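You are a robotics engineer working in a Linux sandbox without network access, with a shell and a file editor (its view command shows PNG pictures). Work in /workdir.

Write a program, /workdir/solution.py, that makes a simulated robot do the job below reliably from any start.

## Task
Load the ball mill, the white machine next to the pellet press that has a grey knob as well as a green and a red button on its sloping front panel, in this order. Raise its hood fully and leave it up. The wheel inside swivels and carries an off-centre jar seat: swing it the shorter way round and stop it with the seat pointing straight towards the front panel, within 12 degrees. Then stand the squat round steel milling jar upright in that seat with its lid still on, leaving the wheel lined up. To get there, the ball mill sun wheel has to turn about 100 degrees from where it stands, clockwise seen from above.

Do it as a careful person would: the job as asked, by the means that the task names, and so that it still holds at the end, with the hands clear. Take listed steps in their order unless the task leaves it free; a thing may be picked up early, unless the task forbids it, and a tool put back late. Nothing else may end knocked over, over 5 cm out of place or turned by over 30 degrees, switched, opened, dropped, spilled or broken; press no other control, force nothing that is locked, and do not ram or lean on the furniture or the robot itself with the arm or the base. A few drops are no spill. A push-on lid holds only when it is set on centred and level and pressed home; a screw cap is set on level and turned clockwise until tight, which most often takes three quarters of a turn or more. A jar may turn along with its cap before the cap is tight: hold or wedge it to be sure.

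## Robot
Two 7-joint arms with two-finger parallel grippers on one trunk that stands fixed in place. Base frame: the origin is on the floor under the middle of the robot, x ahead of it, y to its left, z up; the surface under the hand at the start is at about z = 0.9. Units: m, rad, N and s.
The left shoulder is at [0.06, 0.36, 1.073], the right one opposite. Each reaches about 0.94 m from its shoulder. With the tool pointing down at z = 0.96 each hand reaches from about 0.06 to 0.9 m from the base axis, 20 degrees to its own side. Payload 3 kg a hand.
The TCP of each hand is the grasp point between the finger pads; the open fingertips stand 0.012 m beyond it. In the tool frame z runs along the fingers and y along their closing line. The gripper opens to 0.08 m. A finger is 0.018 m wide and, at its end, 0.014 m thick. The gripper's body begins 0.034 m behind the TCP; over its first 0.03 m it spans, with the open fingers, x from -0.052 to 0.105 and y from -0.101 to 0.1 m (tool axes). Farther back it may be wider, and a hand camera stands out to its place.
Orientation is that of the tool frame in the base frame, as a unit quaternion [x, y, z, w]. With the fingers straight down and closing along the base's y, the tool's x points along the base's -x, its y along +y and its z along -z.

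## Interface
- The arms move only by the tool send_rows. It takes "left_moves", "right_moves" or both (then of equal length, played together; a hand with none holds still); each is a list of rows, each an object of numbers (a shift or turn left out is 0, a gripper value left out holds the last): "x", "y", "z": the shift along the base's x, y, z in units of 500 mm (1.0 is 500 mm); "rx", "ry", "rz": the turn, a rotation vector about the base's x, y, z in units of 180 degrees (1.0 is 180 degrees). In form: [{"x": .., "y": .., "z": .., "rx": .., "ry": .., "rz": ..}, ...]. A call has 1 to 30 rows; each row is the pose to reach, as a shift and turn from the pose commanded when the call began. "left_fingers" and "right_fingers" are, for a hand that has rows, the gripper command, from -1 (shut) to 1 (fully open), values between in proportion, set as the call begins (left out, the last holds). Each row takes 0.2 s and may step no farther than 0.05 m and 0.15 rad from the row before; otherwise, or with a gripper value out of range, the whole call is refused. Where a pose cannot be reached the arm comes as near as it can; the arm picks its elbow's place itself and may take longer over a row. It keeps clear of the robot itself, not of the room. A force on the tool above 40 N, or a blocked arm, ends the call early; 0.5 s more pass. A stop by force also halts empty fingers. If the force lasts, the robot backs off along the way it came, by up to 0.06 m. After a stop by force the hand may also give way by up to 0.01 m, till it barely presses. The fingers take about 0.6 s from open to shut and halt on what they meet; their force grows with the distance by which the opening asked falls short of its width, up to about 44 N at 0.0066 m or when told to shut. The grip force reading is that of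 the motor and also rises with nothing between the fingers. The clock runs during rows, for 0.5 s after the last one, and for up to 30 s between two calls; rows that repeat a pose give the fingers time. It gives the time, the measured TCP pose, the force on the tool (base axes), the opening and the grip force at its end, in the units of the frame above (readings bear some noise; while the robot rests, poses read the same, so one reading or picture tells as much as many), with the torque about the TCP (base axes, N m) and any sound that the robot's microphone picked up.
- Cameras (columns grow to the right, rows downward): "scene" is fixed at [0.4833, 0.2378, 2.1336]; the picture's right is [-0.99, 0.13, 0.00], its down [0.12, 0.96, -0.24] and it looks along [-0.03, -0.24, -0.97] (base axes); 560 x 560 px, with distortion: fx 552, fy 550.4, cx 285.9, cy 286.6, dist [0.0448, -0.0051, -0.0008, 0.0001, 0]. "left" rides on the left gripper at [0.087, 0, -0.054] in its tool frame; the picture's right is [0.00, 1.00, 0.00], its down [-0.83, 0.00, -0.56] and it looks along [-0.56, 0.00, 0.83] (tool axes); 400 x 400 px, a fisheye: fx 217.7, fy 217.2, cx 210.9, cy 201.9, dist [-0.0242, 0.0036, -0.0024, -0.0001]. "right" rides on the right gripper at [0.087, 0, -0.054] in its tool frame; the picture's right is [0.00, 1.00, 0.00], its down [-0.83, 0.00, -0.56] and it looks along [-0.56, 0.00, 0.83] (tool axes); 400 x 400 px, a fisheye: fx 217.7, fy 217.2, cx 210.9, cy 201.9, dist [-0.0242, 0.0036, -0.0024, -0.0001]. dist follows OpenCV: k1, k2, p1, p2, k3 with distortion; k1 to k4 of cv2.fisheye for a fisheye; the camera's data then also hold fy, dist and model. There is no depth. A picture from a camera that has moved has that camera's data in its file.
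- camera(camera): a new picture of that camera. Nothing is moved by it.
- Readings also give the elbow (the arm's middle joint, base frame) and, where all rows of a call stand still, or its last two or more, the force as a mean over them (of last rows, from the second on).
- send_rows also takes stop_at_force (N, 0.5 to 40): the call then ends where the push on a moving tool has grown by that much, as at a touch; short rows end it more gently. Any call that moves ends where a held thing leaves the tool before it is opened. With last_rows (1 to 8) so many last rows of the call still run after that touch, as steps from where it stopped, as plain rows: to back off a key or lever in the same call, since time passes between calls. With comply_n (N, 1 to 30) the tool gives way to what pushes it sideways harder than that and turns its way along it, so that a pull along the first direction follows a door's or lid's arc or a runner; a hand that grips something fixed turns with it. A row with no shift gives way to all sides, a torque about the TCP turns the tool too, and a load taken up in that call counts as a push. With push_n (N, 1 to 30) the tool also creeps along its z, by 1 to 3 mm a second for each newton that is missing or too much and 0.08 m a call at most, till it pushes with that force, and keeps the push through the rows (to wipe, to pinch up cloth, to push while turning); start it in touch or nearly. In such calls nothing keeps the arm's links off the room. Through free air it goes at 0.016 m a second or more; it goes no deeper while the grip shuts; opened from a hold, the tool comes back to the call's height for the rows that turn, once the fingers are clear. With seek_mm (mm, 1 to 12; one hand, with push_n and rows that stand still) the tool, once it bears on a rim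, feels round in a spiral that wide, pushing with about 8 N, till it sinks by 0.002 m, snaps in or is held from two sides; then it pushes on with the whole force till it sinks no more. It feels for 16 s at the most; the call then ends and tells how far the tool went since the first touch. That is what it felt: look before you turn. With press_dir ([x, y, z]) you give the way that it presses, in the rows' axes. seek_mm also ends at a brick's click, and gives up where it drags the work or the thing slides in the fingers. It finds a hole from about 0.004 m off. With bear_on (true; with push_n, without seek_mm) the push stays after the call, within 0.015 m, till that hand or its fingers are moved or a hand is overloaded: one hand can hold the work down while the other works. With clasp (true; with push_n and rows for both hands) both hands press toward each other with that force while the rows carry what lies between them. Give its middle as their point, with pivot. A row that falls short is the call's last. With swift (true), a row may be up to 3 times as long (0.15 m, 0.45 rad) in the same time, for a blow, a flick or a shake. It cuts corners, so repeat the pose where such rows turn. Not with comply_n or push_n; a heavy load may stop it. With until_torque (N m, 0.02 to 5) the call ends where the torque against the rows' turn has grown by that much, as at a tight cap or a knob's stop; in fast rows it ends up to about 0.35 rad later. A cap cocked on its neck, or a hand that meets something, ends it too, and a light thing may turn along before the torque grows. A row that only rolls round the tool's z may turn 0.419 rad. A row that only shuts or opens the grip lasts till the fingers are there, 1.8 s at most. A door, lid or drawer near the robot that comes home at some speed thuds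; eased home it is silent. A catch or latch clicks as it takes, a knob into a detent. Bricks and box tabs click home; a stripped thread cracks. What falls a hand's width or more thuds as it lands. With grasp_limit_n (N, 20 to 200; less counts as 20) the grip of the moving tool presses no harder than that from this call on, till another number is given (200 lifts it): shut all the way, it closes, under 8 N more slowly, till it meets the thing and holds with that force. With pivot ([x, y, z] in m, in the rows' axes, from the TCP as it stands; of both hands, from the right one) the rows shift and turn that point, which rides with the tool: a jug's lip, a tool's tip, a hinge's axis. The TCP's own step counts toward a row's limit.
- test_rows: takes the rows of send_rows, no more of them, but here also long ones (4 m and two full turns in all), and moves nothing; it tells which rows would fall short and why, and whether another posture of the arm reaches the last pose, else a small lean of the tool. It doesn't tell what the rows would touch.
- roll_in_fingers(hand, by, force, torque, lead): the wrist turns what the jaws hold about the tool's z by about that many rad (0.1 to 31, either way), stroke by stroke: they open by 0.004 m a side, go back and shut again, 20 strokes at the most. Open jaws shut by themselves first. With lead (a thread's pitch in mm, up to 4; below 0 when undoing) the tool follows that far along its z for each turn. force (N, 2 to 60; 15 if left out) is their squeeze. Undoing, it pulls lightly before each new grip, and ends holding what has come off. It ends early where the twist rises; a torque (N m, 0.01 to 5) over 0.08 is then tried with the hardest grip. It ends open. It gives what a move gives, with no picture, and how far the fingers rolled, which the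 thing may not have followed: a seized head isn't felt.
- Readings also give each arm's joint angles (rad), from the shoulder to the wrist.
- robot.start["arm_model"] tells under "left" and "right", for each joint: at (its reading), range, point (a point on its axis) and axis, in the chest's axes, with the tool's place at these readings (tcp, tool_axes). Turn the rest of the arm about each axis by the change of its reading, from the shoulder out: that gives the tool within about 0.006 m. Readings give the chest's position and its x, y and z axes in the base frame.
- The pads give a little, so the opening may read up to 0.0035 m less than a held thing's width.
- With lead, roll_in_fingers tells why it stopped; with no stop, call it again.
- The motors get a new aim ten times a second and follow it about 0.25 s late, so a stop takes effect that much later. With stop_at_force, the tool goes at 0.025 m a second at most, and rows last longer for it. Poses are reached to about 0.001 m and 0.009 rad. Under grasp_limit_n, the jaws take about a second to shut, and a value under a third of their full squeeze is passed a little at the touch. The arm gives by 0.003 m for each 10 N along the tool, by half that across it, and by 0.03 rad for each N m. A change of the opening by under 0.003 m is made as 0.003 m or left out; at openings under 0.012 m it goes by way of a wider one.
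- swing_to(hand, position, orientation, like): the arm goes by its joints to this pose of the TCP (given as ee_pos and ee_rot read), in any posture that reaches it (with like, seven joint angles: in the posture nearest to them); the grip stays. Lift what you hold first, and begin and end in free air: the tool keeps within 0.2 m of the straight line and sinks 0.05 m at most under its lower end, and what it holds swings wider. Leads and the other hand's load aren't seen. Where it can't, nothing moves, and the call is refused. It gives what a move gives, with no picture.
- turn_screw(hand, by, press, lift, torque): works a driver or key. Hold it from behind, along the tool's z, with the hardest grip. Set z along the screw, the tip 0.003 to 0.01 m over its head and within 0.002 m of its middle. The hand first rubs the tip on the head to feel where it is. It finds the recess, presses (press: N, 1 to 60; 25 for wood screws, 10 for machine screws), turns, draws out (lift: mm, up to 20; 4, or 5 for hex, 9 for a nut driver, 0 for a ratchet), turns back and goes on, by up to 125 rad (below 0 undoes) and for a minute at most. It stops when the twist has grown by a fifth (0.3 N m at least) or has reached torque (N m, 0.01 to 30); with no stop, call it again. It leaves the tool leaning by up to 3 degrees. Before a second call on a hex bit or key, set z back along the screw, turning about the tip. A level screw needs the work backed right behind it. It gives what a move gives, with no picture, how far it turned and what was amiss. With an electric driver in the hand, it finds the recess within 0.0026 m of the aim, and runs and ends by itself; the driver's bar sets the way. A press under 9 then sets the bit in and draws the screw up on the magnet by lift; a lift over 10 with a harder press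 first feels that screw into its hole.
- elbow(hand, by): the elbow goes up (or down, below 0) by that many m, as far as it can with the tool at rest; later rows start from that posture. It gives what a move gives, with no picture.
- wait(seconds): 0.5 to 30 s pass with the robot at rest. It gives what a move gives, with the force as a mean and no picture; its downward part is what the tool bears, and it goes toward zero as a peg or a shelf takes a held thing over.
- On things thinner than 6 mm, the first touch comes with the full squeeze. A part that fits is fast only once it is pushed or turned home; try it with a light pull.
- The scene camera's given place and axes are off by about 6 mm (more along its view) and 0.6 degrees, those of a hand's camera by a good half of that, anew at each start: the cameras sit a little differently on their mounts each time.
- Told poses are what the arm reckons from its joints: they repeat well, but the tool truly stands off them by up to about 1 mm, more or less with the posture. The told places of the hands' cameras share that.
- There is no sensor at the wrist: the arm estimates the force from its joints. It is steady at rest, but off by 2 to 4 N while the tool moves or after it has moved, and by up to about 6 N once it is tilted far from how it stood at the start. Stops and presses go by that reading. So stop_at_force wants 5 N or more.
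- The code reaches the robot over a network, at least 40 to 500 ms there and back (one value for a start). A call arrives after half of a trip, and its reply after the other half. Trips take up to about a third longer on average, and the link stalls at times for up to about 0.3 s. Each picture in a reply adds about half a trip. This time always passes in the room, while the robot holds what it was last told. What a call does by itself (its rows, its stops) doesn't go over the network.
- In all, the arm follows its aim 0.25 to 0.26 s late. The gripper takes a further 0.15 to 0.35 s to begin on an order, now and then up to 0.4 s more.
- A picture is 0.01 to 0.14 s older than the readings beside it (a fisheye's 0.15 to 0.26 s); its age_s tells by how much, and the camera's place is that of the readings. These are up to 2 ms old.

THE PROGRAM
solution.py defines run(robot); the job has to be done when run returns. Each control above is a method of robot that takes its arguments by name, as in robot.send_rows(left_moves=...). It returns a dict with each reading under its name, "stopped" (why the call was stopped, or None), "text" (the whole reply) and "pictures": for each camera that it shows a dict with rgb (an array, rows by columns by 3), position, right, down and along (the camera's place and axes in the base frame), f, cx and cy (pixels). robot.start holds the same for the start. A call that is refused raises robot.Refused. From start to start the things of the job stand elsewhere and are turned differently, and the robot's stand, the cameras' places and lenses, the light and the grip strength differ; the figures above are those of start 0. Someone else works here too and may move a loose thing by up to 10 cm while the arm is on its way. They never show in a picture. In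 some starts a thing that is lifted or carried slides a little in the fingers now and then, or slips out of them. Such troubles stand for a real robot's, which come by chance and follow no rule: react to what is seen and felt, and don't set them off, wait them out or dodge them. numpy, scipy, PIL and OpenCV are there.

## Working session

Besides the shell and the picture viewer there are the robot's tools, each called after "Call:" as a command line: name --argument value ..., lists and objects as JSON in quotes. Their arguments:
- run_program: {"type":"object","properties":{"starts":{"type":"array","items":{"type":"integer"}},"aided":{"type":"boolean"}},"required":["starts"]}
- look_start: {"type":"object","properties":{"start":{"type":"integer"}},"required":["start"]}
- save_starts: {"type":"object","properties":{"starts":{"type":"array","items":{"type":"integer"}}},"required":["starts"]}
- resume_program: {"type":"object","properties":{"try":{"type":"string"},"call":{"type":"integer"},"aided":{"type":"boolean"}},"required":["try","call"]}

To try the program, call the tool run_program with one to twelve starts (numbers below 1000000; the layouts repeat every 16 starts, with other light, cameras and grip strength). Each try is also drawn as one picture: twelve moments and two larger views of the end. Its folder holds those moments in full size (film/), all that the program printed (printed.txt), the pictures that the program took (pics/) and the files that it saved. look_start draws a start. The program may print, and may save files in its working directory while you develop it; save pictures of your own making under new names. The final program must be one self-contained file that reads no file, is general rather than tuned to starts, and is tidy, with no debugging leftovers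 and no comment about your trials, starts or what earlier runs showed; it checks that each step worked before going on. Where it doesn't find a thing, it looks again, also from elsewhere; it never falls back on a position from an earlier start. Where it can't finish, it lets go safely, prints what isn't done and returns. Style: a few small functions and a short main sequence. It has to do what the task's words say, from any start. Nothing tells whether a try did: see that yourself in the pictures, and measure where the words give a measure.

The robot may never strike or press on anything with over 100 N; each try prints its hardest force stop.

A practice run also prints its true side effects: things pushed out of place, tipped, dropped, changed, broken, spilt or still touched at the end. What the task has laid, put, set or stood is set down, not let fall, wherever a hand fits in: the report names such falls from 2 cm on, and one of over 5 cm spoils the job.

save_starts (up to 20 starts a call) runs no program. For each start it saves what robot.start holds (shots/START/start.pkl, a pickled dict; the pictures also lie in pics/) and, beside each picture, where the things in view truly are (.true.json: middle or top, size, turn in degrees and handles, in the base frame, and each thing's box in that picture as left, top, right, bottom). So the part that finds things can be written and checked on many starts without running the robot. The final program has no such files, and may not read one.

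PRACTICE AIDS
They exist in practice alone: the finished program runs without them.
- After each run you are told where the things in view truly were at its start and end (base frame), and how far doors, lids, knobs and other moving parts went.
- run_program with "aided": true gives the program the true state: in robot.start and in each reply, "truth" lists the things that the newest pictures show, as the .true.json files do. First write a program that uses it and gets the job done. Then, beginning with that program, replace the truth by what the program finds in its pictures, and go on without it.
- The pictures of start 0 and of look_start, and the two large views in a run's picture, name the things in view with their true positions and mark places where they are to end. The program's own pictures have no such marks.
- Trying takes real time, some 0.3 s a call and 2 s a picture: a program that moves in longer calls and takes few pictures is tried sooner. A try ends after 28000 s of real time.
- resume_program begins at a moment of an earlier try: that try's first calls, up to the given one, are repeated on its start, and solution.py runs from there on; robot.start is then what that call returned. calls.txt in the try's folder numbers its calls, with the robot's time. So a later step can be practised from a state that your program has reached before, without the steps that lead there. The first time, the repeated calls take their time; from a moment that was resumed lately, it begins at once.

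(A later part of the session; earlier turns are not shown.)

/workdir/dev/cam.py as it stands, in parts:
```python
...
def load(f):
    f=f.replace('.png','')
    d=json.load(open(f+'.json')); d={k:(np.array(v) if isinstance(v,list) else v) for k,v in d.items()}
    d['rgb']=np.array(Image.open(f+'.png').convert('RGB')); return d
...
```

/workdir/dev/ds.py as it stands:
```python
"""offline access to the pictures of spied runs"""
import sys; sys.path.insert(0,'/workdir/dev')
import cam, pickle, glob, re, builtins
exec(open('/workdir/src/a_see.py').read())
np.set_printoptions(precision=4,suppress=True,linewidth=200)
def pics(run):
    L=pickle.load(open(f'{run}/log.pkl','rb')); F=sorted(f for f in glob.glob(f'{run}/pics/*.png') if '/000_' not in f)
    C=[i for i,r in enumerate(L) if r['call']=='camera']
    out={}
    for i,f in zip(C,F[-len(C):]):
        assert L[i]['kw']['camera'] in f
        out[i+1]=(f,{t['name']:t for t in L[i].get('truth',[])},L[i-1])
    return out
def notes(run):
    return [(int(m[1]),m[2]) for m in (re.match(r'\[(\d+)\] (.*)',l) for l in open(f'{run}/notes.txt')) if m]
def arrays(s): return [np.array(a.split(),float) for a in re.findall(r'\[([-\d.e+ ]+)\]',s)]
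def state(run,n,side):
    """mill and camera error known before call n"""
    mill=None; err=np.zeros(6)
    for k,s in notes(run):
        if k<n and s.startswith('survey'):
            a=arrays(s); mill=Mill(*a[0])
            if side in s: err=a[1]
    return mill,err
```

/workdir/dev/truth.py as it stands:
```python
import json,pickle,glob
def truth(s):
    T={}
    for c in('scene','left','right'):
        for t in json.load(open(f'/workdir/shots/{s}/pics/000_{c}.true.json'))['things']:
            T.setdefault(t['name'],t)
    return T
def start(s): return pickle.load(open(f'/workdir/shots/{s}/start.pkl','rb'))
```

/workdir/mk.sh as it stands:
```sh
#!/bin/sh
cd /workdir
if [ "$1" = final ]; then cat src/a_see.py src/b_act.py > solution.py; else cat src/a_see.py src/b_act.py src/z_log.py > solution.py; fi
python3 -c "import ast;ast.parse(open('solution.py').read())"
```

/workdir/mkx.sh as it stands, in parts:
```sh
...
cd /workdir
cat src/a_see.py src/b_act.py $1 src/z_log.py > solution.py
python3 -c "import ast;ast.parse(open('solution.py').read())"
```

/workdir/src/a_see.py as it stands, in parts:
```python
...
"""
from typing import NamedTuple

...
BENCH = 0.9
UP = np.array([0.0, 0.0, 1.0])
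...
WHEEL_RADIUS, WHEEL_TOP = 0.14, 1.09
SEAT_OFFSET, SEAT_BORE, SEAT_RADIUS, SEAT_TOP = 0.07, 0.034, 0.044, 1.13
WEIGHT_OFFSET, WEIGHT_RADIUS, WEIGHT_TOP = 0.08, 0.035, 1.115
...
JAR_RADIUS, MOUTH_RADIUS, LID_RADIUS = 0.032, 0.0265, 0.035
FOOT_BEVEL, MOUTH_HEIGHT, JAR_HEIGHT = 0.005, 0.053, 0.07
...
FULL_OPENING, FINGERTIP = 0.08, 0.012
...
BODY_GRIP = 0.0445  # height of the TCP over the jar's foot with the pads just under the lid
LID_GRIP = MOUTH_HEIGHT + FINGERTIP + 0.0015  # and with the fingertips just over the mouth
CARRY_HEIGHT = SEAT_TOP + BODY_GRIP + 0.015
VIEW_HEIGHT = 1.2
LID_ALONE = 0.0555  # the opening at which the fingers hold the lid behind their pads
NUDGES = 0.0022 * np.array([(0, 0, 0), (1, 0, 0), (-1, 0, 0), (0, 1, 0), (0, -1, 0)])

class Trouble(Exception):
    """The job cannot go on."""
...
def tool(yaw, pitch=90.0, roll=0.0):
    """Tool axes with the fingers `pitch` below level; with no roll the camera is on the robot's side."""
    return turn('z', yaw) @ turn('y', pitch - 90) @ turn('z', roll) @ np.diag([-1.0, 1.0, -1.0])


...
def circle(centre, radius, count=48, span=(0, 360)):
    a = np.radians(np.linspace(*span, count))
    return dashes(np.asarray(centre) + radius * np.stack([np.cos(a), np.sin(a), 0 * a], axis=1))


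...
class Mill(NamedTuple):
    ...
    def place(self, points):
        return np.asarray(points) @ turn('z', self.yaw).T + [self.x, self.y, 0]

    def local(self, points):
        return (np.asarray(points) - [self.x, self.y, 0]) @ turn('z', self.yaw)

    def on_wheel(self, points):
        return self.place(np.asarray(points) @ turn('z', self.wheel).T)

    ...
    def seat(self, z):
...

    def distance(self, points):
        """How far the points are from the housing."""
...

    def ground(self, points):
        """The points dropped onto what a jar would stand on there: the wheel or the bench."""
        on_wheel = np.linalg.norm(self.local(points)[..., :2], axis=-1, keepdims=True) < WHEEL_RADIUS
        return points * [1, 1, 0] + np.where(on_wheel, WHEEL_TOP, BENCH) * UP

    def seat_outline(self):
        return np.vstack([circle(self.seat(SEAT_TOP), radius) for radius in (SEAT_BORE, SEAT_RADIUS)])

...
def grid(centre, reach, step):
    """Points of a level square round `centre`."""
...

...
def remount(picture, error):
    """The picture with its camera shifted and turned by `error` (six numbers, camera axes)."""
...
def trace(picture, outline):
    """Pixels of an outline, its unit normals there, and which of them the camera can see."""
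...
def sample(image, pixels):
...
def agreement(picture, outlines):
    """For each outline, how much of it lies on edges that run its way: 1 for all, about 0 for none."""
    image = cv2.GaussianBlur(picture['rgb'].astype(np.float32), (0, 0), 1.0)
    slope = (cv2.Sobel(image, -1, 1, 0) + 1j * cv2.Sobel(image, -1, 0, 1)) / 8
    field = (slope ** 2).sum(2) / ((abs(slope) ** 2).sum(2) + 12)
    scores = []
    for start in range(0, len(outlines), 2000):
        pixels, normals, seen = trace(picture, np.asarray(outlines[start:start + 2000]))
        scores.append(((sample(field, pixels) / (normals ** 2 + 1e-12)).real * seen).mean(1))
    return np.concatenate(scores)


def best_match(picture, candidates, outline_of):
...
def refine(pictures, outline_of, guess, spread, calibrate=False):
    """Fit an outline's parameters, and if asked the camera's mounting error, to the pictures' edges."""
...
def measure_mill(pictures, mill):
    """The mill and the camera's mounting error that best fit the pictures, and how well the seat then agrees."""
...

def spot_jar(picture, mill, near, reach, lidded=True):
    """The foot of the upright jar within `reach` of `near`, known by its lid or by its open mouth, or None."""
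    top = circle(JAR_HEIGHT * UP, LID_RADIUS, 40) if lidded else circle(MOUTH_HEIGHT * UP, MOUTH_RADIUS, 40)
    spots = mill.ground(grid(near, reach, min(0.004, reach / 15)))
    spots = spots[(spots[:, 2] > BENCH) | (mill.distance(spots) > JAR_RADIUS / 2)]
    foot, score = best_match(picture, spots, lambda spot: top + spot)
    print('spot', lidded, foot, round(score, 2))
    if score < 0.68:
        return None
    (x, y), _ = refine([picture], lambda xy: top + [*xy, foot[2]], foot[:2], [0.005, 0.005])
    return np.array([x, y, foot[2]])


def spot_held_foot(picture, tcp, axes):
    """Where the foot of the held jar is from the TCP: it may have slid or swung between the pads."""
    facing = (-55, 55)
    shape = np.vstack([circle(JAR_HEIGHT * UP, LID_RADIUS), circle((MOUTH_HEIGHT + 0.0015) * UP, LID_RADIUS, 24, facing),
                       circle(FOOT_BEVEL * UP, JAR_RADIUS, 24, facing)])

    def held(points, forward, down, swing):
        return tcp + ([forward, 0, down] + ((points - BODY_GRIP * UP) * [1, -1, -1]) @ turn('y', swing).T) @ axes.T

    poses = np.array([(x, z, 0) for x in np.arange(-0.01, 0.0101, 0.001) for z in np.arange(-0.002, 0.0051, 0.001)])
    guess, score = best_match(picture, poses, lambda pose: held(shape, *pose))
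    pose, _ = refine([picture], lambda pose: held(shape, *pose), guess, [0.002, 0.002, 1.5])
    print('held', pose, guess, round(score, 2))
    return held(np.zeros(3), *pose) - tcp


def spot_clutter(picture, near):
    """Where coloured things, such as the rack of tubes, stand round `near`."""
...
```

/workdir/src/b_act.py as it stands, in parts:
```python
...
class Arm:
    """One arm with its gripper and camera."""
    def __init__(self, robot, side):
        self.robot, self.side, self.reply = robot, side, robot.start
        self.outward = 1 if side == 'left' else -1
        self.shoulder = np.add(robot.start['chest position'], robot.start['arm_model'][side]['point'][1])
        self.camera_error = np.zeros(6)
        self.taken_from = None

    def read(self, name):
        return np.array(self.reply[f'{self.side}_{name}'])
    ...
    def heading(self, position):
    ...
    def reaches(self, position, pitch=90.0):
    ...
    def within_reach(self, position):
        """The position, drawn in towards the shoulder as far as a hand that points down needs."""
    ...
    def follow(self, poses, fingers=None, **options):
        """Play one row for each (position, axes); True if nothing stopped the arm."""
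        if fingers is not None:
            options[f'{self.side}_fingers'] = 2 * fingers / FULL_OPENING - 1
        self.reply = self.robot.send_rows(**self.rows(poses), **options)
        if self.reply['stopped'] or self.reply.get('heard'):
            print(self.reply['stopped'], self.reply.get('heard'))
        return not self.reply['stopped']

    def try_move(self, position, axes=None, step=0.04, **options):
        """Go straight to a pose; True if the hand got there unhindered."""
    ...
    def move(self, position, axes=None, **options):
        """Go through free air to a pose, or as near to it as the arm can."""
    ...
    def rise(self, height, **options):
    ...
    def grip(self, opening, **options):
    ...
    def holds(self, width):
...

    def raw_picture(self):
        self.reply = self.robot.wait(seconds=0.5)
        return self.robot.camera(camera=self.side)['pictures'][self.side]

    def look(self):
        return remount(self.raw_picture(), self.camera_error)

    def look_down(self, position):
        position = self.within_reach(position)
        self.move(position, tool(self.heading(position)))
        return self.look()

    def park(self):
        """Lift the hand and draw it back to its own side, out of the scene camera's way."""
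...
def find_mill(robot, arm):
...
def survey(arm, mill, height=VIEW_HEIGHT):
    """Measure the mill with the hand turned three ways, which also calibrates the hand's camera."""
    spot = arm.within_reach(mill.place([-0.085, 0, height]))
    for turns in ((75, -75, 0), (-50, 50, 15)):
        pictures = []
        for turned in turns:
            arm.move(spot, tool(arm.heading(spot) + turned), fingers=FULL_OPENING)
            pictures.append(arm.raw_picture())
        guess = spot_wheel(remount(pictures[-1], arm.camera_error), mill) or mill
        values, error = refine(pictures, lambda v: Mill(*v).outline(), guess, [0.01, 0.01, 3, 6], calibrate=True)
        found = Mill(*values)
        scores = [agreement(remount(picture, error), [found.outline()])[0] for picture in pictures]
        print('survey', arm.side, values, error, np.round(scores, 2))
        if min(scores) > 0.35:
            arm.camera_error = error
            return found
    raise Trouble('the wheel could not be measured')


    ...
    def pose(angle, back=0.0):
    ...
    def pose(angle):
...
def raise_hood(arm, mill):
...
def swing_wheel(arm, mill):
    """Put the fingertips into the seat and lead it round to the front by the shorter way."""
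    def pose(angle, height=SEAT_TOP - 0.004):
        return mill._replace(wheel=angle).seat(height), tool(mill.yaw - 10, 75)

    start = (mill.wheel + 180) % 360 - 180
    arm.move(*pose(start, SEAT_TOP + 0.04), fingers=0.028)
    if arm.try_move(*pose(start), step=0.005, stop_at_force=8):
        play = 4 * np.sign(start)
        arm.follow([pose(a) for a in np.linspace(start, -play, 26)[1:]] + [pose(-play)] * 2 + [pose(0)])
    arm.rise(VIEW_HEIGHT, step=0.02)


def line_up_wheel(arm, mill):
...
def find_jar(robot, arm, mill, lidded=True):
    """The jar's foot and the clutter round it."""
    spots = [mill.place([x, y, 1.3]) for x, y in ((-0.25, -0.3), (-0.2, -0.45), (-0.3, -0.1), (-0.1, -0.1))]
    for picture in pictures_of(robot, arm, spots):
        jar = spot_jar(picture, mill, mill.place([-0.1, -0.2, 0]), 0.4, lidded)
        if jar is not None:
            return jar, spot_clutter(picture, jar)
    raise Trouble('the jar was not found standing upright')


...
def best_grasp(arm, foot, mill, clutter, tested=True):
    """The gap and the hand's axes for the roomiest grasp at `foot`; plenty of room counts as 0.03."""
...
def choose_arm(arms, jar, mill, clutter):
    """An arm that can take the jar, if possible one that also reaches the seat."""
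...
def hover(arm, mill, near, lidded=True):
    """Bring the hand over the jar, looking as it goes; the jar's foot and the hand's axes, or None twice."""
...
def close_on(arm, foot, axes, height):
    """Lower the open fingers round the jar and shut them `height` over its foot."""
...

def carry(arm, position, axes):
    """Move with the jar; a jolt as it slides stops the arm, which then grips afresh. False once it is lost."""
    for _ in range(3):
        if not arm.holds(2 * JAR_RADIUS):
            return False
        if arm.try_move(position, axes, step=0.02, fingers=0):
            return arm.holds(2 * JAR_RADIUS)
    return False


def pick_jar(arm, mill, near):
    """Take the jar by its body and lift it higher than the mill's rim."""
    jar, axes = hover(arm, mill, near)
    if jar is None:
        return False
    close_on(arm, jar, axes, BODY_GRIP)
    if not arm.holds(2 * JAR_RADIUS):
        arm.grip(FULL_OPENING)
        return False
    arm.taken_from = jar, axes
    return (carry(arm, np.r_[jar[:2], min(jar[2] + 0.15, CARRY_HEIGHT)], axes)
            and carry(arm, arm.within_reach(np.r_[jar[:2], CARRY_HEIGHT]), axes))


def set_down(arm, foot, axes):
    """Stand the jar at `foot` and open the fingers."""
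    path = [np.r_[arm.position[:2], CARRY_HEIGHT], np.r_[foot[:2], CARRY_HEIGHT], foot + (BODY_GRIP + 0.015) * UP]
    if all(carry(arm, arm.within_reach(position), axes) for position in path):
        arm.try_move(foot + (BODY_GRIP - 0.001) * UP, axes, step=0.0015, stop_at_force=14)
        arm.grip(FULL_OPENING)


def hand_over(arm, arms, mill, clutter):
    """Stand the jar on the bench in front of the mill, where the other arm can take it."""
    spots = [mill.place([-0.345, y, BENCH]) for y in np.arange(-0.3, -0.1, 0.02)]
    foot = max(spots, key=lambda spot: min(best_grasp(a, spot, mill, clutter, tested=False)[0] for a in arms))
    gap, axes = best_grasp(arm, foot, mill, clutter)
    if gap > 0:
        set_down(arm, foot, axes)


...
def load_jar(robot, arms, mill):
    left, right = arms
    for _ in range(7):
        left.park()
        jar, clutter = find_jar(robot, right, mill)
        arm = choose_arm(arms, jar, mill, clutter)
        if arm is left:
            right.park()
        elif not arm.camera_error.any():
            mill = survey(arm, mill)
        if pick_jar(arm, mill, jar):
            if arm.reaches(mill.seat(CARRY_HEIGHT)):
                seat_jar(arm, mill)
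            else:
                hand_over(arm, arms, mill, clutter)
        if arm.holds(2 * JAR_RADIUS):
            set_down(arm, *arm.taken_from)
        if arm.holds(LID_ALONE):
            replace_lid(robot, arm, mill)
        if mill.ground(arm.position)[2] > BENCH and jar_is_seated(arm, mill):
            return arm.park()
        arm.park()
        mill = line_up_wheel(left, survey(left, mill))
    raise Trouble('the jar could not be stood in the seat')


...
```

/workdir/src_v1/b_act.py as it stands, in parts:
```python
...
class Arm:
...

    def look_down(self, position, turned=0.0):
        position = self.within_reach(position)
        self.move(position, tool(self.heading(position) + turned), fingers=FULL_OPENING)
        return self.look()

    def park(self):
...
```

```bash
cd /workdir && python3 - <<'E'
s=open('src/a_see.py').read()
a=s.index("def spot_jar"); b=s.index("def spot_held_foot")
s=s[:a]+'''def spot_jar(picture, mill, near, reach, lidded=True):
    """The foot of the upright jar within `reach` of `near`, known by its lid or by its open mouth, or None."""
    top = circle(JAR_HEIGHT * UP, LID_RADIUS, 40) if lidded else circle(MOUTH_HEIGHT * UP, MOUTH_RADIUS, 40)
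    spots = mill.ground(grid(near, reach, min(0.003, reach / 15)))
    spots = spots[((spots[:, 2] > BENCH) | (mill.distance(spots) > JAR_RADIUS / 2))
                  & (np.linalg.norm(spots - mill.on_wheel([WEIGHT_OFFSET, 0, WHEEL_TOP]), axis=1) > 2 * JAR_RADIUS)]
    rough, rough_score = best_match(picture, spots, lambda spot: top + spot)
    shift, _ = refine([picture], lambda xy: top + rough + [*xy, 0], [0, 0], [0.005, 0.005])
    foot = rough + [*shift, 0]
    score = agreement(picture, [top + foot])[0]
    print('spot', lidded, foot, round(rough_score, 2), round(score, 2))
    return foot if score > JAR_SCORE else None


'''+s[b:]
s=s.replace("VIEW_HEIGHT = 1.2\n","VIEW_HEIGHT = 1.2\nJAR_SCORE = 0.62\n")
open('src/a_see.py','w').write(s)
s=open('src/b_act.py').read()
a=s.index("        pictures = []\n"); b=s.index("    raise Trouble('the wheel could not be measured')")
s=s[:a]+'''        pictures = []
        for turned in turns:
            arm.move(spot, tool(arm.heading(spot) + turned), fingers=FULL_OPENING)
            pictures.append(arm.look())
        found, error, score = measure_mill(pictures, mill)
        print('survey', arm.side, np.array(found), arm.camera_error + error, round(score, 2))
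        if score > 0.35:
            arm.camera_error = arm.camera_error + error
            return found
'''+s[b:]
s=s.replace('''    def raw_picture(self):
        self.reply = self.robot.wait(seconds=0.5)
        return self.robot.camera(camera=self.side)['pictures'][self.side]

    def look(self):
        return remount(self.raw_picture(), self.camera_error)
''','''    def look(self):
        self.reply = self.robot.wait(seconds=0.5)
        return remount(self.robot.camera(camera=self.side)['pictures'][self.side], self.camera_error)
''')
s=s.replace('''    arm.move(*pose(start, SEAT_TOP + 0.04), fingers=0.028)
''','''    arm.move(*pose(start, SEAT_TOP + 0.04))
    arm.grip(0.028)
''')
s=s.replace("        elif not arm.camera_error.any():\n","        else:\n")
open('src/b_act.py','w').write(s)
E
cat > dev/s3.py <<'E'
exec(open('/workdir/dev/ds.py').read())
from multiprocessing import Pool
import truth
def scores(p,mill,near,reach,true,lidded=True):
    top = circle(JAR_HEIGHT * UP, LID_RADIUS, 40) if lidded else circle(MOUTH_HEIGHT * UP, MOUTH_RADIUS, 40)
    spots = mill.ground(grid(near, reach, min(0.003, reach / 15)))
    spots = spots[((spots[:, 2] > BENCH) | (mill.distance(spots) > JAR_RADIUS / 2)) & (np.linalg.norm(spots - mill.on_wheel([WEIGHT_OFFSET, 0, WHEEL_TOP]), axis=1) > 2 * JAR_RADIUS)]
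    sc=agreement(p,[top+s for s in spots]); d=np.linalg.norm(spots[:,:2]-true[:2],axis=1)
    out=[]
    for m in (d<0.035,d>0.035):
        if not m.any(): continue
        r=spots[m][sc[m].argmax()]
        sh,_=refine([p],lambda xy:top+r+[*xy,0],[0,0],[0.005,0.005]); f=r+[*sh,0]
        out.append(f"{sc[m].max():.2f}/{agreement(p,[top+f])[0]:.2f} "+(str(np.round((f-true)[:2]*1000,1)) if not out else str(np.round(mill.local(f),2))))
    return ' | '.join(out)
def job(a):
    run,n,s=a; P=pics(run); k=max(k for k in P if k<=n); f,T,r=P[k]; side=f.split('_')[-1][:-4]
    if 'milling jar' not in T: return f'{run} {n} no truth'
    mill,err=state(run,n,side); p=remount(cam.load(f),err); true=np.array(T['milling jar']['centre'])
    if side=='scene': near,reach=mill.place([-0.1,-0.2,0]),0.4
    else: near,reach=true+[0.001,0.001,0],0.14
    return f"{run[5:]} {n} {side} h{p['position'][2]-true[2]:.2f} {s.split()[1]} "+scores(p,mill,near,reach,true,s.split()[1]=='True')
if __name__=='__main__':
  J=[(run,n,s) for p in sys.argv[1:] for run in sorted(glob.glob(f'runs/{p}_*')) for n,s in notes(run) if s.startswith('spot')]
  with Pool(2) as p: print('\n'.join(p.map(job,J)))
E
time python3 dev/s3.py 030
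```

```text
030_start1 54 scene h1.23 True 0.97/0.97 [-2.9  0.2] | 0.76/0.63 [-0.08 -0.    1.09]
030_start1 59 left h0.36 True 0.90/0.93 [-0.1  0.5] | 0.34/0.29 [-0.31 -0.39  0.9 ]
030_start1 65 left h0.18 True 0.75/0.94 [ 0.9 -0.2] | 0.34/0.20 [-0.47 -0.32  0.9 ]
030_start1 80 left h0.17 True 0.60/0.64 [0.8 0.2] | 0.52/0.48 [0.01 0.02 1.09]
030_start14 54 scene h1.25 True 0.98/0.98 [ -5.7 -16.8] | 0.74/0.59 [-0.06 -0.    1.09]
030_start14 59 left h0.36 True 0.81/0.83 [0.2 1.6] | 0.40/0.27 [-0.25 -0.48  0.9 ]
030_start14 65 left h0.18 True 0.60/0.75 [0.8 1. ] | 0.30/0.29 [-0.43 -0.33  0.9 ]
030_start14 79 left h0.17 True 0.66/0.57 [0.9 1. ] | 0.48/0.51 [ 0.02 -0.05  1.09]
030_start3 54 scene h1.22 True 0.96/0.96 [-5.5  7.5] | 0.68/0.44 [-0.08 -0.    1.09]
030_start3 59 left h0.36 True 0.90/0.95 [-1.6  0.1] | 0.48/0.51 [-0.44 -0.25  0.9 ]
030_start3 65 left h0.18 True 0.75/0.78 [-0.8 -0.4] | 0.29/0.19 [-0.26 -0.49  0.9 ]
030_start3 73 left h0.35 False 0.99/0.99 [-1.2  0.2] | 0.39/0.28 [-0.24 -0.5   0.9 ]
030_start3 79 left h0.17 False 0.98/0.99 [-0.5 -0.8] | 0.30/0.26 [-0.2  -0.52  0.9 ]
030_start3 85 left h0.18 True 0.85/0.84 [-0.6 -0.8] | 0.34/0.23 [-0.26 -0.49  0.9 ]
030_start3 107 scene h1.22 True 0.97/0.96 [-5.4  7.5] | 0.69/0.53 [-0.08 -0.    1.09]
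030_start3 112 left h0.36 True 0.90/0.95 [-1.9  0.4] | 0.39/0.33 [-0.25 -0.5   0.9 ]
030_start3 118 left h0.17 True 0.89/0.97 [-0.5 -0.1] | 0.29/0.31 [-0.33 -0.43  0.9 ]
030_start3 133 left h0.17 True 0.68/0.63 [-0.4 -1.6] | 0.56/0.50 [0.01 0.01 1.09]
030_start3 147 scene h1.03 True 0.81/0.77 [2.  4.8] | 0.48/0.28 [ 0.05 -0.55  0.9 ]
030_start3 150 left h0.19 True 0.62/0.69 [ 0.2 -1.1] | 0.40/0.37 [0.06 0.08 1.09]
030_start3 153 left h0.19 True 0.67/0.72 [ 0.2 -1.2] | 0.42/0.35 [0.06 0.08 1.09]
030_start6 54 scene h1.20 True 0.96/0.96 [ 14.7 -11.4] | 0.75/0.70 [-0.06 -0.01  1.09]
030_start6 68 right h0.36 True 0.97/0.97 [-1.3  1. ] | 0.37/0.41 [-0.16 -0.41  0.9 ]
030_start6 74 right h0.18 True 0.97/0.98 [-0.2  1.1] | 0.22/0.13 [-0.23 -0.23  0.9 ]
030_start6 111 scene h1.20 True 0.97/0.97 [ 14.5 -11.1] | 0.72/0.72 [-0.06 -0.01  1.09]
030_start6 116 left h0.36 True 0.93/0.95 [-1.6  1.3] | 0.43/0.39 [-0.44 -0.2   0.9 ]
030_start6 122 left h0.18 True 0.75/0.79 [-1.5 -1.5] | 0.31/0.25 [-0.47 -0.31  0.9 ]
030_start6 157 left h0.17 True 0.57/0.70 [ 1.3 -2.9] | 0.51/0.43 [0.01 0.   1.09]
real	0m5.008s
user	0m8.279s
sys	0m0.386s
```

```bash
cd /workdir && cat > dev/s4.py <<'E'
exec(open('/workdir/dev/ds.py').read())
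from multiprocessing import Pool
def field_of(p,s1,s2,c):
    image = cv2.GaussianBlur(p['rgb'].astype(np.float32), (0, 0), s1)
    slope = (cv2.Sobel(image, -1, 1, 0) + 1j * cv2.Sobel(image, -1, 0, 1)) / 8
    t=(slope**2).sum(2); e=(abs(slope)**2).sum(2)
    if s2:
        t=cv2.GaussianBlur(t.real,(0,0),s2)+1j*cv2.GaussianBlur(t.imag,(0,0),s2); e=cv2.GaussianBlur(e,(0,0),s2)
    return t/(e+c)
V=[(1,0,12),(1,0,4),(1,1,12),(1,1,4),(1,1,1.5),(1.4,1,1.5),(0.7,1.2,4)]
def job(a):
    run,n,s=a; P=pics(run); k=max(k for k in P if k<=n); f,T,r=P[k]; side=f.split('_')[-1][:-4]
    if 'milling jar' not in T or s.split()[1]!='True': return None
    mill,err=state(run,n,side); p=remount(cam.load(f),err); true=np.array(T['milling jar']['centre'])
    if side=='scene': near,reach=mill.place([-0.1,-0.2,0]),0.4
    else: near,reach=true+[0.001,0.001,0],0.14
    top = circle(JAR_HEIGHT * UP, LID_RADIUS, 40)
    near[2]=BENCH if true[2]<1 else WHEEL_TOP
    if true[2]>1 and side=='scene': return None
    spots=grid(near,reach,0.003)
    if true[2]<1: spots=spots[mill.distance(spots)>0.016]
    else: spots=spots[np.linalg.norm(spots-mill.on_wheel([WEIGHT_OFFSET,0,WHEEL_TOP]),axis=1)>0.064]
    d=np.linalg.norm(spots[:,:2]-true[:2],axis=1)
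    if side!='scene': spots=np.vstack([spots,grid(near,0.005,0.001)]); d=np.linalg.norm(spots[:,:2]-true[:2],axis=1)
    px,nn,seen=trace(p,top+spots[:,None,None])
    out=[]
    for v in V:
        sc=((sample(field_of(p,*v),px)/(nn**2+1e-12)).real*seen).mean(1); out.append((sc[d<0.03].max(),sc[d>0.035].max()))
    return ('scene' if side=='scene' else 'seat' if true[2]>1 else 'hand'),out
if __name__=='__main__':
  J=[(run,n,s) for p in sys.argv[1:] for run in sorted(glob.glob(f'runs/{p}_*')) for n,s in notes(run) if s.startswith('spot')]
  with Pool(2) as p: R=[r for r in p.map(job,J) if r]
  for i,v in enumerate(V):
    print(v,*[f"{k}: true min {min(o[i][0] for kk,o in R if kk==k):.2f} false max {max(o[i][1] for kk,o in R if kk==k):.2f} |" for k in ('scene','hand','seat')])
E
time python3 dev/s4.py 030
```

```text
(1, 0, 12) scene: true min 0.96 false max 0.47 | hand: true min 0.76 false max 0.48 | seat: true min 0.70 false max 0.56 |
(1, 0, 4) scene: true min 0.97 false max 0.51 | hand: true min 0.83 false max 0.53 | seat: true min 0.76 false max 0.62 |
(1, 1, 12) scene: true min 0.95 false max 0.51 | hand: true min 0.74 false max 0.53 | seat: true min 0.73 false max 0.58 |
(1, 1, 4) scene: true min 0.96 false max 0.54 | hand: true min 0.82 false max 0.57 | seat: true min 0.79 false max 0.62 |
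(1, 1, 1.5) scene: true min 0.96 false max 0.56 | hand: true min 0.85 false max 0.59 | seat: true min 0.83 false max 0.67 |
(1.4, 1, 1.5) scene: true min 0.97 false max 0.58 | hand: true min 0.85 false max 0.60 | seat: true min 0.82 false max 0.70 |
(0.7, 1.2, 4) scene: true min 0.95 false max 0.55 | hand: true min 0.82 false max 0.56 | seat: true min 0.81 false max 0.62 |
real	0m7.547s
user	0m11.173s
sys	0m1.792s
```

```bash
cd /workdir && python3 - <<'E'
s=open('src/a_see.py').read()
s=s.replace("((abs(slope) ** 2).sum(2) + 12)","((abs(slope) ** 2).sum(2) + 4)")
s=s.replace("JAR_SCORE = 0.62\n","")
s=s.replace("CARRY_HEIGHT = SEAT_TOP + BODY_GRIP + 0.015","CARRY_HEIGHT = SEAT_TOP + BODY_GRIP + 0.025")
a=s.index("    def ground(self"); b=s.index("    def seat_outline")
s=s[:a]+'''    def over_wheel(self, points):
        return np.linalg.norm(self.local(points)[..., :2], axis=-1) < WHEEL_RADIUS

    def ground(self, point):
        """The point dropped onto what a jar would stand on there: the wheel or the bench."""
        return np.r_[point[:2], WHEEL_TOP if self.over_wheel(point) else BENCH]

'''+s[b:]
a=s.index("def spot_jar"); b=s.index("def spot_held_foot")
s=s[:a]+'''def spot_jar(picture, mill, near, reach, lidded=True):
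    """The foot of the jar, known by its lid or its open mouth, level with `near` and within `reach`, or None."""
    top = circle(JAR_HEIGHT * UP, LID_RADIUS, 40) if lidded else circle(MOUTH_HEIGHT * UP, MOUTH_RADIUS, 40)
    spots = grid(near, reach, min(0.003, reach / 15))
    if near[2] > BENCH:
        from_weight = np.linalg.norm(spots - mill.on_wheel([WEIGHT_OFFSET, 0, WHEEL_TOP]), axis=1)
        spots = spots[mill.over_wheel(spots) & (from_weight > WEIGHT_RADIUS + JAR_RADIUS / 2)]
    else:
        spots = spots[mill.distance(spots) > JAR_RADIUS / 2]
    if len(spots) == 0:
        return None
    rough, _ = best_match(picture, spots, lambda spot: top + spot)
    foot, score = best_match(picture, grid(rough, 0.002, 0.0005), lambda spot: top + spot)
    shift, _ = refine([picture], lambda xy: top + foot + [*xy, 0], [0, 0], [0.005, 0.005])
    print('spot', lidded, foot + [*shift, 0], round(score, 2))
    return foot + [*shift, 0] if score > 0.66 else None


'''+s[b:]
open('src/a_see.py','w').write(s)

s=open('src/b_act.py').read()
s=s.replace("        self.taken_from = None\n","        self.taken_from = None\n        self.sounds = ''\n")
s=s.replace("""        if self.reply['stopped'] or self.reply.get('heard'):
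            print(self.reply['stopped'], self.reply.get('heard'))
""","""        self.sounds += str(self.reply.get('heard') or '')
        if self.reply['stopped'] or self.reply.get('heard'):
            print((self.reply['stopped'] or '')[:90], self.reply.get('heard'))
""")
s=s.replace("""    def look_down(self, position):
        position = self.within_reach(position)
        self.move(position, tool(self.heading(position)))
        return self.look()
""","""    def look_down(self, position, turned=0.0):
        position = self.within_reach(position)
        self.move(position, tool(self.heading(position) + turned))
        return self.look()
""")
s=s.replace("""    spot = arm.within_reach(mill.place([-0.085, 0, height]))
    for turns in ((75, -75, 0), (-50, 50, 15)):
        pictures = []
        for turned in turns:
            arm.move(spot, tool(arm.heading(spot) + turned), fingers=FULL_OPENING)
            pictures.append(arm.look())
""","""    arm.grip(FULL_OPENING)
    for turns in ((75, -75, 0), (-50, 50, 15)):
        pictures = [arm.look_down(mill.place([-0.085, 0, height]), turned) for turned in turns]
""")
s=s.replace("arm.move(*pose(start, SEAT_TOP + 0.04))","arm.move(*pose(start, VIEW_HEIGHT - 0.01))")
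a=s.index("def carry(")
s=s[:a]+'''def carry(arm, position, axes):
    """Move with the jar; a jolt as it slides stops the arm, which then grips afresh. False once it is lost."""
    for _ in range(3):
        if not arm.holds(2 * JAR_RADIUS):
            return False
        if arm.try_move(position, axes, step=0.02, fingers=0):
            return arm.holds(2 * JAR_RADIUS)
    return False


def pick_jar(arm, mill, near):
    """Take the jar by its body and lift it higher than the mill's rim."""
    jar, axes = hover(arm, mill, near)
    if jar is None:
        return False
    close_on(arm, jar, axes, BODY_GRIP)
    if not arm.holds(2 * JAR_RADIUS):
        arm.grip(FULL_OPENING)
        return False
    arm.taken_from = jar, axes
    return (carry(arm, np.r_[jar[:2], min(jar[2] + 0.15, CARRY_HEIGHT)], axes)
            and carry(arm, arm.within_reach(np.r_[jar[:2], CARRY_HEIGHT]), axes))


def set_down(arm, foot, axes):
    """Stand the jar at `foot` and open the fingers."""
    path = [np.r_[arm.position[:2], CARRY_HEIGHT], np.r_[foot[:2], CARRY_HEIGHT], foot + (BODY_GRIP + 0.018) * UP]
    if all(carry(arm, arm.within_reach(position), axes) for position in path):
        arm.try_move(foot + (BODY_GRIP - 0.001) * UP, axes, step=0.0015, stop_at_force=14)
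        arm.grip(FULL_OPENING)


def hand_over(arm, arms, mill, clutter):
    """Stand the jar on the bench in front of the mill, where the other arm can take it."""
    spots = [mill.place([-0.345, y, BENCH]) for y in np.arange(-0.3, -0.1, 0.02)]
    foot = max(spots, key=lambda spot: min(best_grasp(a, spot, mill, clutter, tested=False)[0] for a in arms))
    gap, axes = best_grasp(arm, foot, mill, clutter)
    if gap > 0:
        set_down(arm, foot, axes)


def seat_jar(arm, mill):
    """Lower the jar into the seat until the fingertips are nearly on its rim, and let go."""
    axes = tool(arm.heading(mill.seat(0)))
    if not carry(arm, mill.seat(CARRY_HEIGHT), axes):
        return
    foot = spot_held_foot(arm.look(), arm.position, arm.axes)
    for nudge in NUDGES:
        aim = mill.seat(0) + (axes @ (1.5 * nudge) - foot) * [1, 1, 0]
        if not carry(arm, aim + CARRY_HEIGHT * UP, axes):
            return
        arm.try_move(aim + (SEAT_TOP + FINGERTIP + 0.0015) * UP, axes, step=0.002, stop_at_force=10)
        if arm.holds(2 * JAR_RADIUS) and arm.position[2] < SEAT_TOP + BODY_GRIP - 0.02:
            return arm.grip(FULL_OPENING)


def jar_is_seated(arm, mill):
    """Whether the jar is seen in the seat, with its lid, and the seat still at the front."""
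    arm.rise(VIEW_HEIGHT + 0.03, step=0.02)
    for turned in (0, 50, -50):
        picture = arm.look_down(mill.seat(VIEW_HEIGHT + 0.03), turned)
        jar = spot_jar(picture, mill, mill.seat(WHEEL_TOP), 0.008)
        print('bore', agreement(picture, [circle(mill.seat(SEAT_TOP), SEAT_BORE)]))
        if jar is not None:
            return np.linalg.norm(jar - mill._replace(wheel=0).seat(WHEEL_TOP)) < SEAT_OFFSET * np.radians(11)
    return False


# ---------------------------------------------------------------- a lid that comes off as the jar slips

def lay_lid_on(robot, arm, mill):
    """Find the open jar and let the lid that stayed in the fingers down on it; the jar's foot."""
    jar, axes = hover(arm, mill, mill.ground(arm.position), lidded=False)
    if jar is None:
        arm.park()
        jar, axes = hover(arm, mill, find_jar(robot, arm, mill, lidded=False)[0], lidded=False)
    if jar is None:
        raise Trouble('the jar slipped out from under its lid and cannot be reached')
    arm.move(jar + (LID_GRIP + 0.015) * UP, axes)
    arm.try_move(jar + LID_GRIP * UP, axes, step=0.002, stop_at_force=8)
    arm.grip(FULL_OPENING)
    return jar


def press_lid(arm, mill, jar):
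    """Take the lid that lies on the jar, centre it and press, feeling round the middle until it snaps home."""
    axes = arm.axes
    arm.move(jar + 0.15 * UP, axes, step=0.02)
    lid = spot_jar(arm.look(), mill, jar, 0.03)
    if lid is not None:
        close_on(arm, lid, axes, LID_GRIP)
    for nudge in NUDGES:
        if arm.holds(2 * LID_RADIUS) and lid_is_off(arm):
            arm.move(np.r_[arm.position[:2], jar[2] + LID_GRIP + 0.003], axes)
            arm.move(jar + axes @ nudge + (LID_GRIP + 0.003) * UP, axes)
            arm.try_move(arm.position - 0.02 * UP, axes, step=0.001, stop_at_force=36)
    arm.move(np.r_[arm.position[:2], jar[2] + LID_GRIP], axes)
    arm.grip(FULL_OPENING)
    if lid_is_off(arm):
        raise Trouble('the lid came off as the jar slipped and would not go back on')


def lid_is_off(arm):
    return arm.sounds.rfind('pop') > arm.sounds.rfind('snap')


# ---------------------------------------------------------------- the job

def load_jar(robot, arms, mill):
    left, right = arms
    for _ in range(7):
        left.park()
        jar, clutter = find_jar(robot, right, mill)
        right.park()
        arm = choose_arm(arms, jar, mill, clutter)
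        if arm is right:
            mill = survey(right, mill)
        if pick_jar(arm, mill, jar):
            if arm.reaches(mill.seat(CARRY_HEIGHT)):
                seat_jar(arm, mill)
            else:
                hand_over(arm, arms, mill, clutter)
        if arm.holds(2 * JAR_RADIUS):
            set_down(arm, *arm.taken_from)
        if lid_is_off(arm):
            jar = lay_lid_on(robot, arm, mill) if arm.holds(LID_ALONE) else mill.ground(arm.position)
            press_lid(arm, mill, jar)
        done = mill.over_wheel(arm.position) and jar_is_seated(arm, mill)
        arm.park()
        if done:
            return
        mill = line_up_wheel(left, survey(left, mill))
    raise Trouble('the jar could not be stood in the seat')


def let_go(arm):
    """Put down what the hand still holds, where it was taken from, and withdraw."""
    with suppress(Trouble, arm.robot.Refused):
        if arm.holds(2 * JAR_RADIUS):
            set_down(arm, *arm.taken_from)
        if arm.holds(LID_ALONE):
            foot, axes = arm.taken_from
            arm.rise(CARRY_HEIGHT)
            arm.move(np.r_[foot[:2], arm.position[2]], axes)
            arm.try_move(foot + FINGERTIP * UP, axes, step=0.004, stop_at_force=8)
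        arm.grip(FULL_OPENING)
        arm.park()


def run(robot):
    arms = left, right = Arm(robot, 'left'), Arm(robot, 'right')
    to_do = ['raising the hood', 'lining up the wheel', 'standing the jar in the seat']
    try:
        left.park()
        right.park()
        mill = find_mill(robot, left)
        raise_hood(left, mill)
        to_do.pop(0)
        mill = line_up_wheel(left, mill)
        to_do.pop(0)
        load_jar(robot, arms, mill)
        print('Done: the hood is up and the jar stands in the seat at the front.')
    except (Trouble, robot.Refused) as trouble:
        print(f'Not done: {", ".join(to_do)} ({trouble}).')
        for arm in arms:
            let_go(arm)
'''
s=s.replace("""        jar = spot_jar(picture, mill, mill.place([-0.1, -0.2, 0]), 0.4, lidded)
        if jar is not None:
            return jar, spot_clutter(picture, jar)
""","""        jar = spot_jar(picture, mill, mill.place([-0.1, -0.2, BENCH]), 0.4, lidded)
        if jar is not None:
            return jar, spot_clutter(picture, jar)
""")
open('src/b_act.py','w').write(s)
s=open('src/a_see.py').read()
s=s.replace("from typing import NamedTuple","from contextlib import suppress\nfrom typing import NamedTuple")
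open('src/a_see.py','w').write(s)
E
./mk.sh
cat > dev/sum.py <<'E'
import sys,glob,re
for p in sys.argv[1:]:
  for run in sorted(glob.glob(f'runs/{p}_*'),key=lambda r:int(r.split('start')[1])):
    out=[]
    for l in open(run+'/notes.txt'):
        m=re.match(r'\[(\d+)\] (.*)',l.strip())
        if not m: continue
        s=m[2]; w=s.split()
        if w[0]=='survey': a=re.findall(r'\[([^\]]*)\]',s); out.append(f"S{w[1][0]}({float(a[0].split()[3]):.1f},{w[-1]})")
        elif w[0]=='hood': out.append(f"H{w[2]}/{w[-1]}")
        elif w[0]=='spot': out.append(f"{'j' if w[1]=='True' else 'o'}{w[-1]}")
        elif w[0]=='grasp': out.append(f"G{w[1][0]}{float(w[-1]):.3f}")
        elif w[0]=='held': a=re.findall(r'\[([^\]]*)\]',s)[0].split(); out.append(f"held({float(a[0])*1e3:.1f},{float(a[1])*1e3:.1f},{float(a[2]):.1f};{w[-1]})")
        elif w[0]=='bore': out.append('bore'+s[6:10])
        elif 'changed by as much' in s: out.append(f'[{m[1]}]touch'+('' if w[-1]=='None' else ':'+w[-1]))
        else: out.append(f'[{m[1]}]'+s[:100 if w[0]!='Done:' else 4])
    print(run[5:],' '.join(out))
E
```

```text
(no output)
```

Call:
run_program --starts '[0,2,4,5,7,8,9,10,11,12,13,15]' --aided true

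```text
start 0: the program ran to its end; ended at 195 s after 86 calls; force stops 0; side effects: none; picture: runs/031_start0/film.png
truly, at the start (base frame, m): ball mill hood middle [0.614, 0.13, 1.164], turned to -0.0 degrees (shut 0.0, open 100.0); ball mill sun wheel middle [0.61, 0.132, 1.086], turned to 100.0 degrees (shut 0.0, open 360.0); milling jar middle [0.31, -0.203, 0.926], turned -90.0 degrees; ball mill jar seat top [0.622, 0.061, 1.09], turned 10.0 degrees; pellet press pump lever middle [0.561, 0.539, 1.185], turned to -0.0 degrees (shut 0.0, open 38.0); powder jar middle [0.777, -0.297, 1.585], turned -103.0 degrees; sealed slurry tube cap middle [0.38, -0.368, 1.012], turned -90.0 degrees; roller mixer front roller middle [0.682, -0.352, 0.97], turned to 0.0 degrees (shut 0.0, open 360.0); sealed slurry tube cap middle [0.38, -0.418, 1.012], turned -90.0 degrees; ball mill power switch middle [0.36, 0.28, 1.026], turned to -0.0 degrees (shut 0.0, open 36.0); roller mixer rear roller middle [0.718, -0.352, 0.97], turned to 0.0 degrees (shut 0.0, open 360.0); sealed slurry tube cap middle [0.38, -0.468, 1.012], turned -90.0 degrees; roller mixer motor switch middle [0.599, -0.215, 0.967], turned to -0.0 degrees (shut 0.0, open 36.0); bench centrifuge power switch middle [0.454, -0.62, 1.046], turned to -0.0 degrees (shut 0.0, open 36.0); roller mixer middle [0.699, -0.32, 0.955], turned -90.0 degrees; pellet press guard door middle [0.494, 0.703, 1.143], turned to 0.0 degrees (shut 0.0, open 110.0)
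truly, at the end (base frame, m): ball mill hood middle [0.912, 0.13, 1.296], turned to 100.0 degrees (shut 0.0, open 100.0); ball mill sun wheel middle [0.612, 0.13, 1.086], turned to 3.2 degrees (shut 0.0, open 360.0); milling jar middle [0.542, 0.126, 1.117], turned -50.0 degrees; ball mill jar seat top [0.54, 0.126, 1.09], turned -87.0 degrees; pellet press pump lever middle [0.561, 0.539, 1.185], turned to -0.0 degrees (shut 0.0, open 38.0); bench centrifuge power switch middle [0.454, -0.62, 1.046], turned to -0.0 degrees (shut 0.0, open 36.0); sealed slurry tube cap middle [0.38, -0.468, 1.012], turned -90.0 degrees; sealed slurry tube cap middle [0.38, -0.418, 1.012], turned -90.0 degrees; sealed slurry tube cap middle [0.38, -0.368, 1.012], turned -90.0 degrees; bench centrifuge start button middle [0.449, -0.72, 1.016], slid to -0.0 (shut 0.0, open 0.003)
truly, parts that move: ball mill hood turns from 0 (shut) to 100 (open) degrees: -0 at the start, -0 to 100 on the way, 100 at the end; ball mill sun wheel turns from 0 (shut) to 360 (open) degrees: 100 at the start, 3.1 to 100 on the way, 3.2 at the end; pellet press pump lever turns from 0 (shut) to 38 (open) degrees: -0 at the start, -0 to -0 on the way, -0 at the end; roller mixer front roller turns from 0 (shut) to 360 (open) degrees: 0 at the start, 0 to 0 on the way, 0 at the end; ball mill power switch turns from 0 (shut) to 36 (open) degrees: -0 at the start, -0 to -0 on the way, -0 at the end; roller mixer rear roller turns from 0 (shut) to 360 (open) degrees: 0 at the start, 0 to 0 on the way, 0 at the end; roller mixer motor switch turns from 0 (shut) to 36 (open) degrees: -0 at the start, -0 to -0 on the way, -0 at the end; bench centrifuge power switch turns from 0 (shut) to 36 (open) degrees: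 -0 at the start, -0 to -0 on the way, -0 at the end

start 2: the program ran to its end; ended at 161 s after 86 calls; force stops 0; side effects: none; picture: runs/031_start2/film.png
truly, at the start (base frame, m): ball mill hood middle [0.614, 0.13, 1.164], turned to -0.0 degrees (shut 0.0, open 100.0); ball mill sun wheel middle [0.61, 0.132, 1.086], turned to 100.0 degrees (shut 0.0, open 360.0); milling jar middle [0.31, -0.227, 0.926], turned -90.0 degrees; ball mill jar seat top [0.622, 0.061, 1.09], turned 10.0 degrees; pellet press pump lever middle [0.561, 0.539, 1.185], turned to -0.0 degrees (shut 0.0, open 38.0); roller mixer front roller middle [0.682, -0.352, 0.97], turned to 0.0 degrees (shut 0.0, open 360.0); sealed slurry tube cap middle [0.38, -0.392, 1.012], turned -90.0 degrees; ball mill power switch middle [0.36, 0.28, 1.026], turned to -0.0 degrees (shut 0.0, open 36.0); sealed slurry tube cap middle [0.38, -0.442, 1.012], turned -90.0 degrees; roller mixer rear roller middle [0.718, -0.352, 0.97], turned to 0.0 degrees (shut 0.0, open 360.0); roller mixer motor switch middle [0.599, -0.215, 0.967], turned to -0.0 degrees (shut 0.0, open 36.0); sealed slurry tube cap middle [0.38, -0.492, 1.012], turned -90.0 degrees; bench centrifuge power switch middle [0.454, -0.62, 1.046], turned to -0.0 degrees (shut 0.0, open 36.0); roller mixer middle [0.699, -0.32, 0.955], turned -90.0 degrees; pellet press guard door middle [0.494, 0.703, 1.143], turned to 0.0 degrees (shut 0.0, open 110.0); ball mill speed knob middle [0.363, 0.19, 1.02], turned to 0.0 degrees (shut 0.0, open 180.0)
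truly, at the end (base frame, m): ball mill hood middle [0.912, 0.13, 1.296], turned to 100.0 degrees (shut 0.0, open 100.0); ball mill sun wheel middle [0.612, 0.13, 1.086], turned to 2.7 degrees (shut 0.0, open 360.0); milling jar middle [0.54, 0.126, 1.117], turned -48.0 degrees; ball mill jar seat top [0.54, 0.127, 1.09], turned -87.0 degrees; pellet press pump lever middle [0.561, 0.539, 1.185], turned to -0.0 degrees (shut 0.0, open 38.0); bench centrifuge power switch middle [0.454, -0.62, 1.046], turned to -0.0 degrees (shut 0.0, open 36.0); sealed slurry tube cap middle [0.38, -0.492, 1.012], turned -90.0 degrees; sealed slurry tube cap middle [0.38, -0.442, 1.012], turned -90.0 degrees; sealed slurry tube cap middle [0.38, -0.392, 1.012], turned -90.0 degrees; bench centrifuge start button middle [0.449, -0.72, 1.016], slid to -0.0 (shut 0.0, open 0.003)
truly, parts that move: ball mill hood turns from 0 (shut) to 100 (open) degrees: -0 at the start, -0 to 100 on the way, 100 at the end; ball mill sun wheel turns from 0 (shut) to 360 (open) degrees: 100 at the start, 2.7 to 100 on the way, 2.7 at the end; pellet press pump lever turns from 0 (shut) to 38 (open) degrees: -0 at the start, -0 to -0 on the way, -0 at the end; roller mixer front roller turns from 0 (shut) to 360 (open) degrees: 0 at the start, 0 to 0 on the way, 0 at the end; ball mill power switch turns from 0 (shut) to 36 (open) degrees: -0 at the start, -0 to -0 on the way, -0 at the end; roller mixer rear roller turns from 0 (shut) to 360 (open) degrees: 0 at the start, 0 to 0 on the way, 0 at the end; roller mixer motor switch turns from 0 (shut) to 36 (open) degrees: -0 at the start, -0 to -0 on the way, -0 at the end; bench centrifuge power switch turns from 0 (shut) to 36 (open) degrees: -0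 at the start, -0 to -0 on the way, -0 at the end

start 4: the program ran to its end; ended at 177 s after 86 calls; force stops 0; side effects: none; picture: runs/031_start4/film.png
truly, at the start (base frame, m): ball mill hood middle [0.614, 0.13, 1.164], turned to -0.0 degrees (shut 0.0, open 100.0); ball mill sun wheel middle [0.61, 0.132, 1.086], turned to 100.0 degrees (shut 0.0, open 360.0); milling jar middle [0.31, -0.198, 0.926], turned -90.0 degrees; ball mill jar seat top [0.622, 0.061, 1.09], turned 10.0 degrees; pellet press pump lever middle [0.561, 0.539, 1.185], turned to -0.0 degrees (shut 0.0, open 38.0); sealed slurry tube cap middle [0.38, -0.363, 1.012], turned -90.0 degrees; roller mixer front roller middle [0.682, -0.352, 0.97], turned to 0.0 degrees (shut 0.0, open 360.0); sealed slurry tube cap middle [0.38, -0.413, 1.012], turned -90.0 degrees; ball mill power switch middle [0.36, 0.28, 1.026], turned to -0.0 degrees (shut 0.0, open 36.0); roller mixer rear roller middle [0.718, -0.352, 0.97], turned to 0.0 degrees (shut 0.0, open 360.0); sealed slurry tube cap middle [0.38, -0.463, 1.012], turned -90.0 degrees; roller mixer motor switch middle [0.599, -0.215, 0.967], turned to -0.0 degrees (shut 0.0, open 36.0); bench centrifuge power switch middle [0.454, -0.62, 1.046], turned to -0.0 degrees (shut 0.0, open 36.0); roller mixer middle [0.699, -0.32, 0.955], turned -90.0 degrees; pellet press guard door middle [0.494, 0.703, 1.143], turned to 0.0 degrees (shut 0.0, open 110.0); ball mill speed knob middle [0.363, 0.19, 1.02], turned to 0.0 degrees (shut 0.0, open 180.0)
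truly, at the end (base frame, m): ball mill hood middle [0.912, 0.13, 1.296], turned to 100.0 degrees (shut 0.0, open 100.0); ball mill sun wheel middle [0.612, 0.13, 1.086], turned to 0.4 degrees (shut 0.0, open 360.0); milling jar middle [0.542, 0.131, 1.117], turned -52.0 degrees; ball mill jar seat top [0.54, 0.129, 1.09], turned -90.0 degrees; pellet press pump lever middle [0.561, 0.539, 1.185], turned to -0.0 degrees (shut 0.0, open 38.0); pellet press guard door middle [0.494, 0.703, 1.143], turned to 0.0 degrees (shut 0.0, open 110.0); bench centrifuge power switch middle [0.454, -0.62, 1.046], turned to -0.0 degrees (shut 0.0, open 36.0); sealed slurry tube cap middle [0.38, -0.463, 1.012], turned -90.0 degrees; sealed slurry tube cap middle [0.38, -0.413, 1.012], turned -90.0 degrees; sealed slurry tube cap middle [0.38, -0.363, 1.012], turned -90.0 degrees; bench centrifuge start button middle [0.449, -0.72, 1.016], slid to -0.0 (shut 0.0, open 0.003)
truly, parts that move: ball mill hood turns from 0 (shut) to 100 (open) degrees: -0 at the start, -0 to 100 on the way, 100 at the end; ball mill sun wheel turns from 0 (shut) to 360 (open) degrees: 100 at the start, 0.3 to 100 on the way, 0.4 at the end; pellet press pump lever turns from 0 (shut) to 38 (open) degrees: -0 at the start, -0 to -0 on the way, -0 at the end; roller mixer front roller turns from 0 (shut) to 360 (open) degrees: 0 at the start, 0 to 0 on the way, 0 at the end; ball mill power switch turns from 0 (shut) to 36 (open) degrees: -0 at the start, -0 to -0 on the way, -0 at the end; roller mixer rear roller turns from 0 (shut) to 360 (open) degrees: 0 at the start, 0 to 0 on the way, 0 at the end; roller mixer motor switch turns from 0 (shut) to 36 (open) degrees: -0 at the start, -0 to -0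 on the way, -0 at the end; bench centrifuge power switch turns from 0 (shut) to 36 (open) degrees: -0 at the start, -0 to -0 on the way, -0 at the end

start 5: the program ran to its end; ended at 165 s after 86 calls; force stops 0; side effects: none; picture: runs/031_start5/film.png
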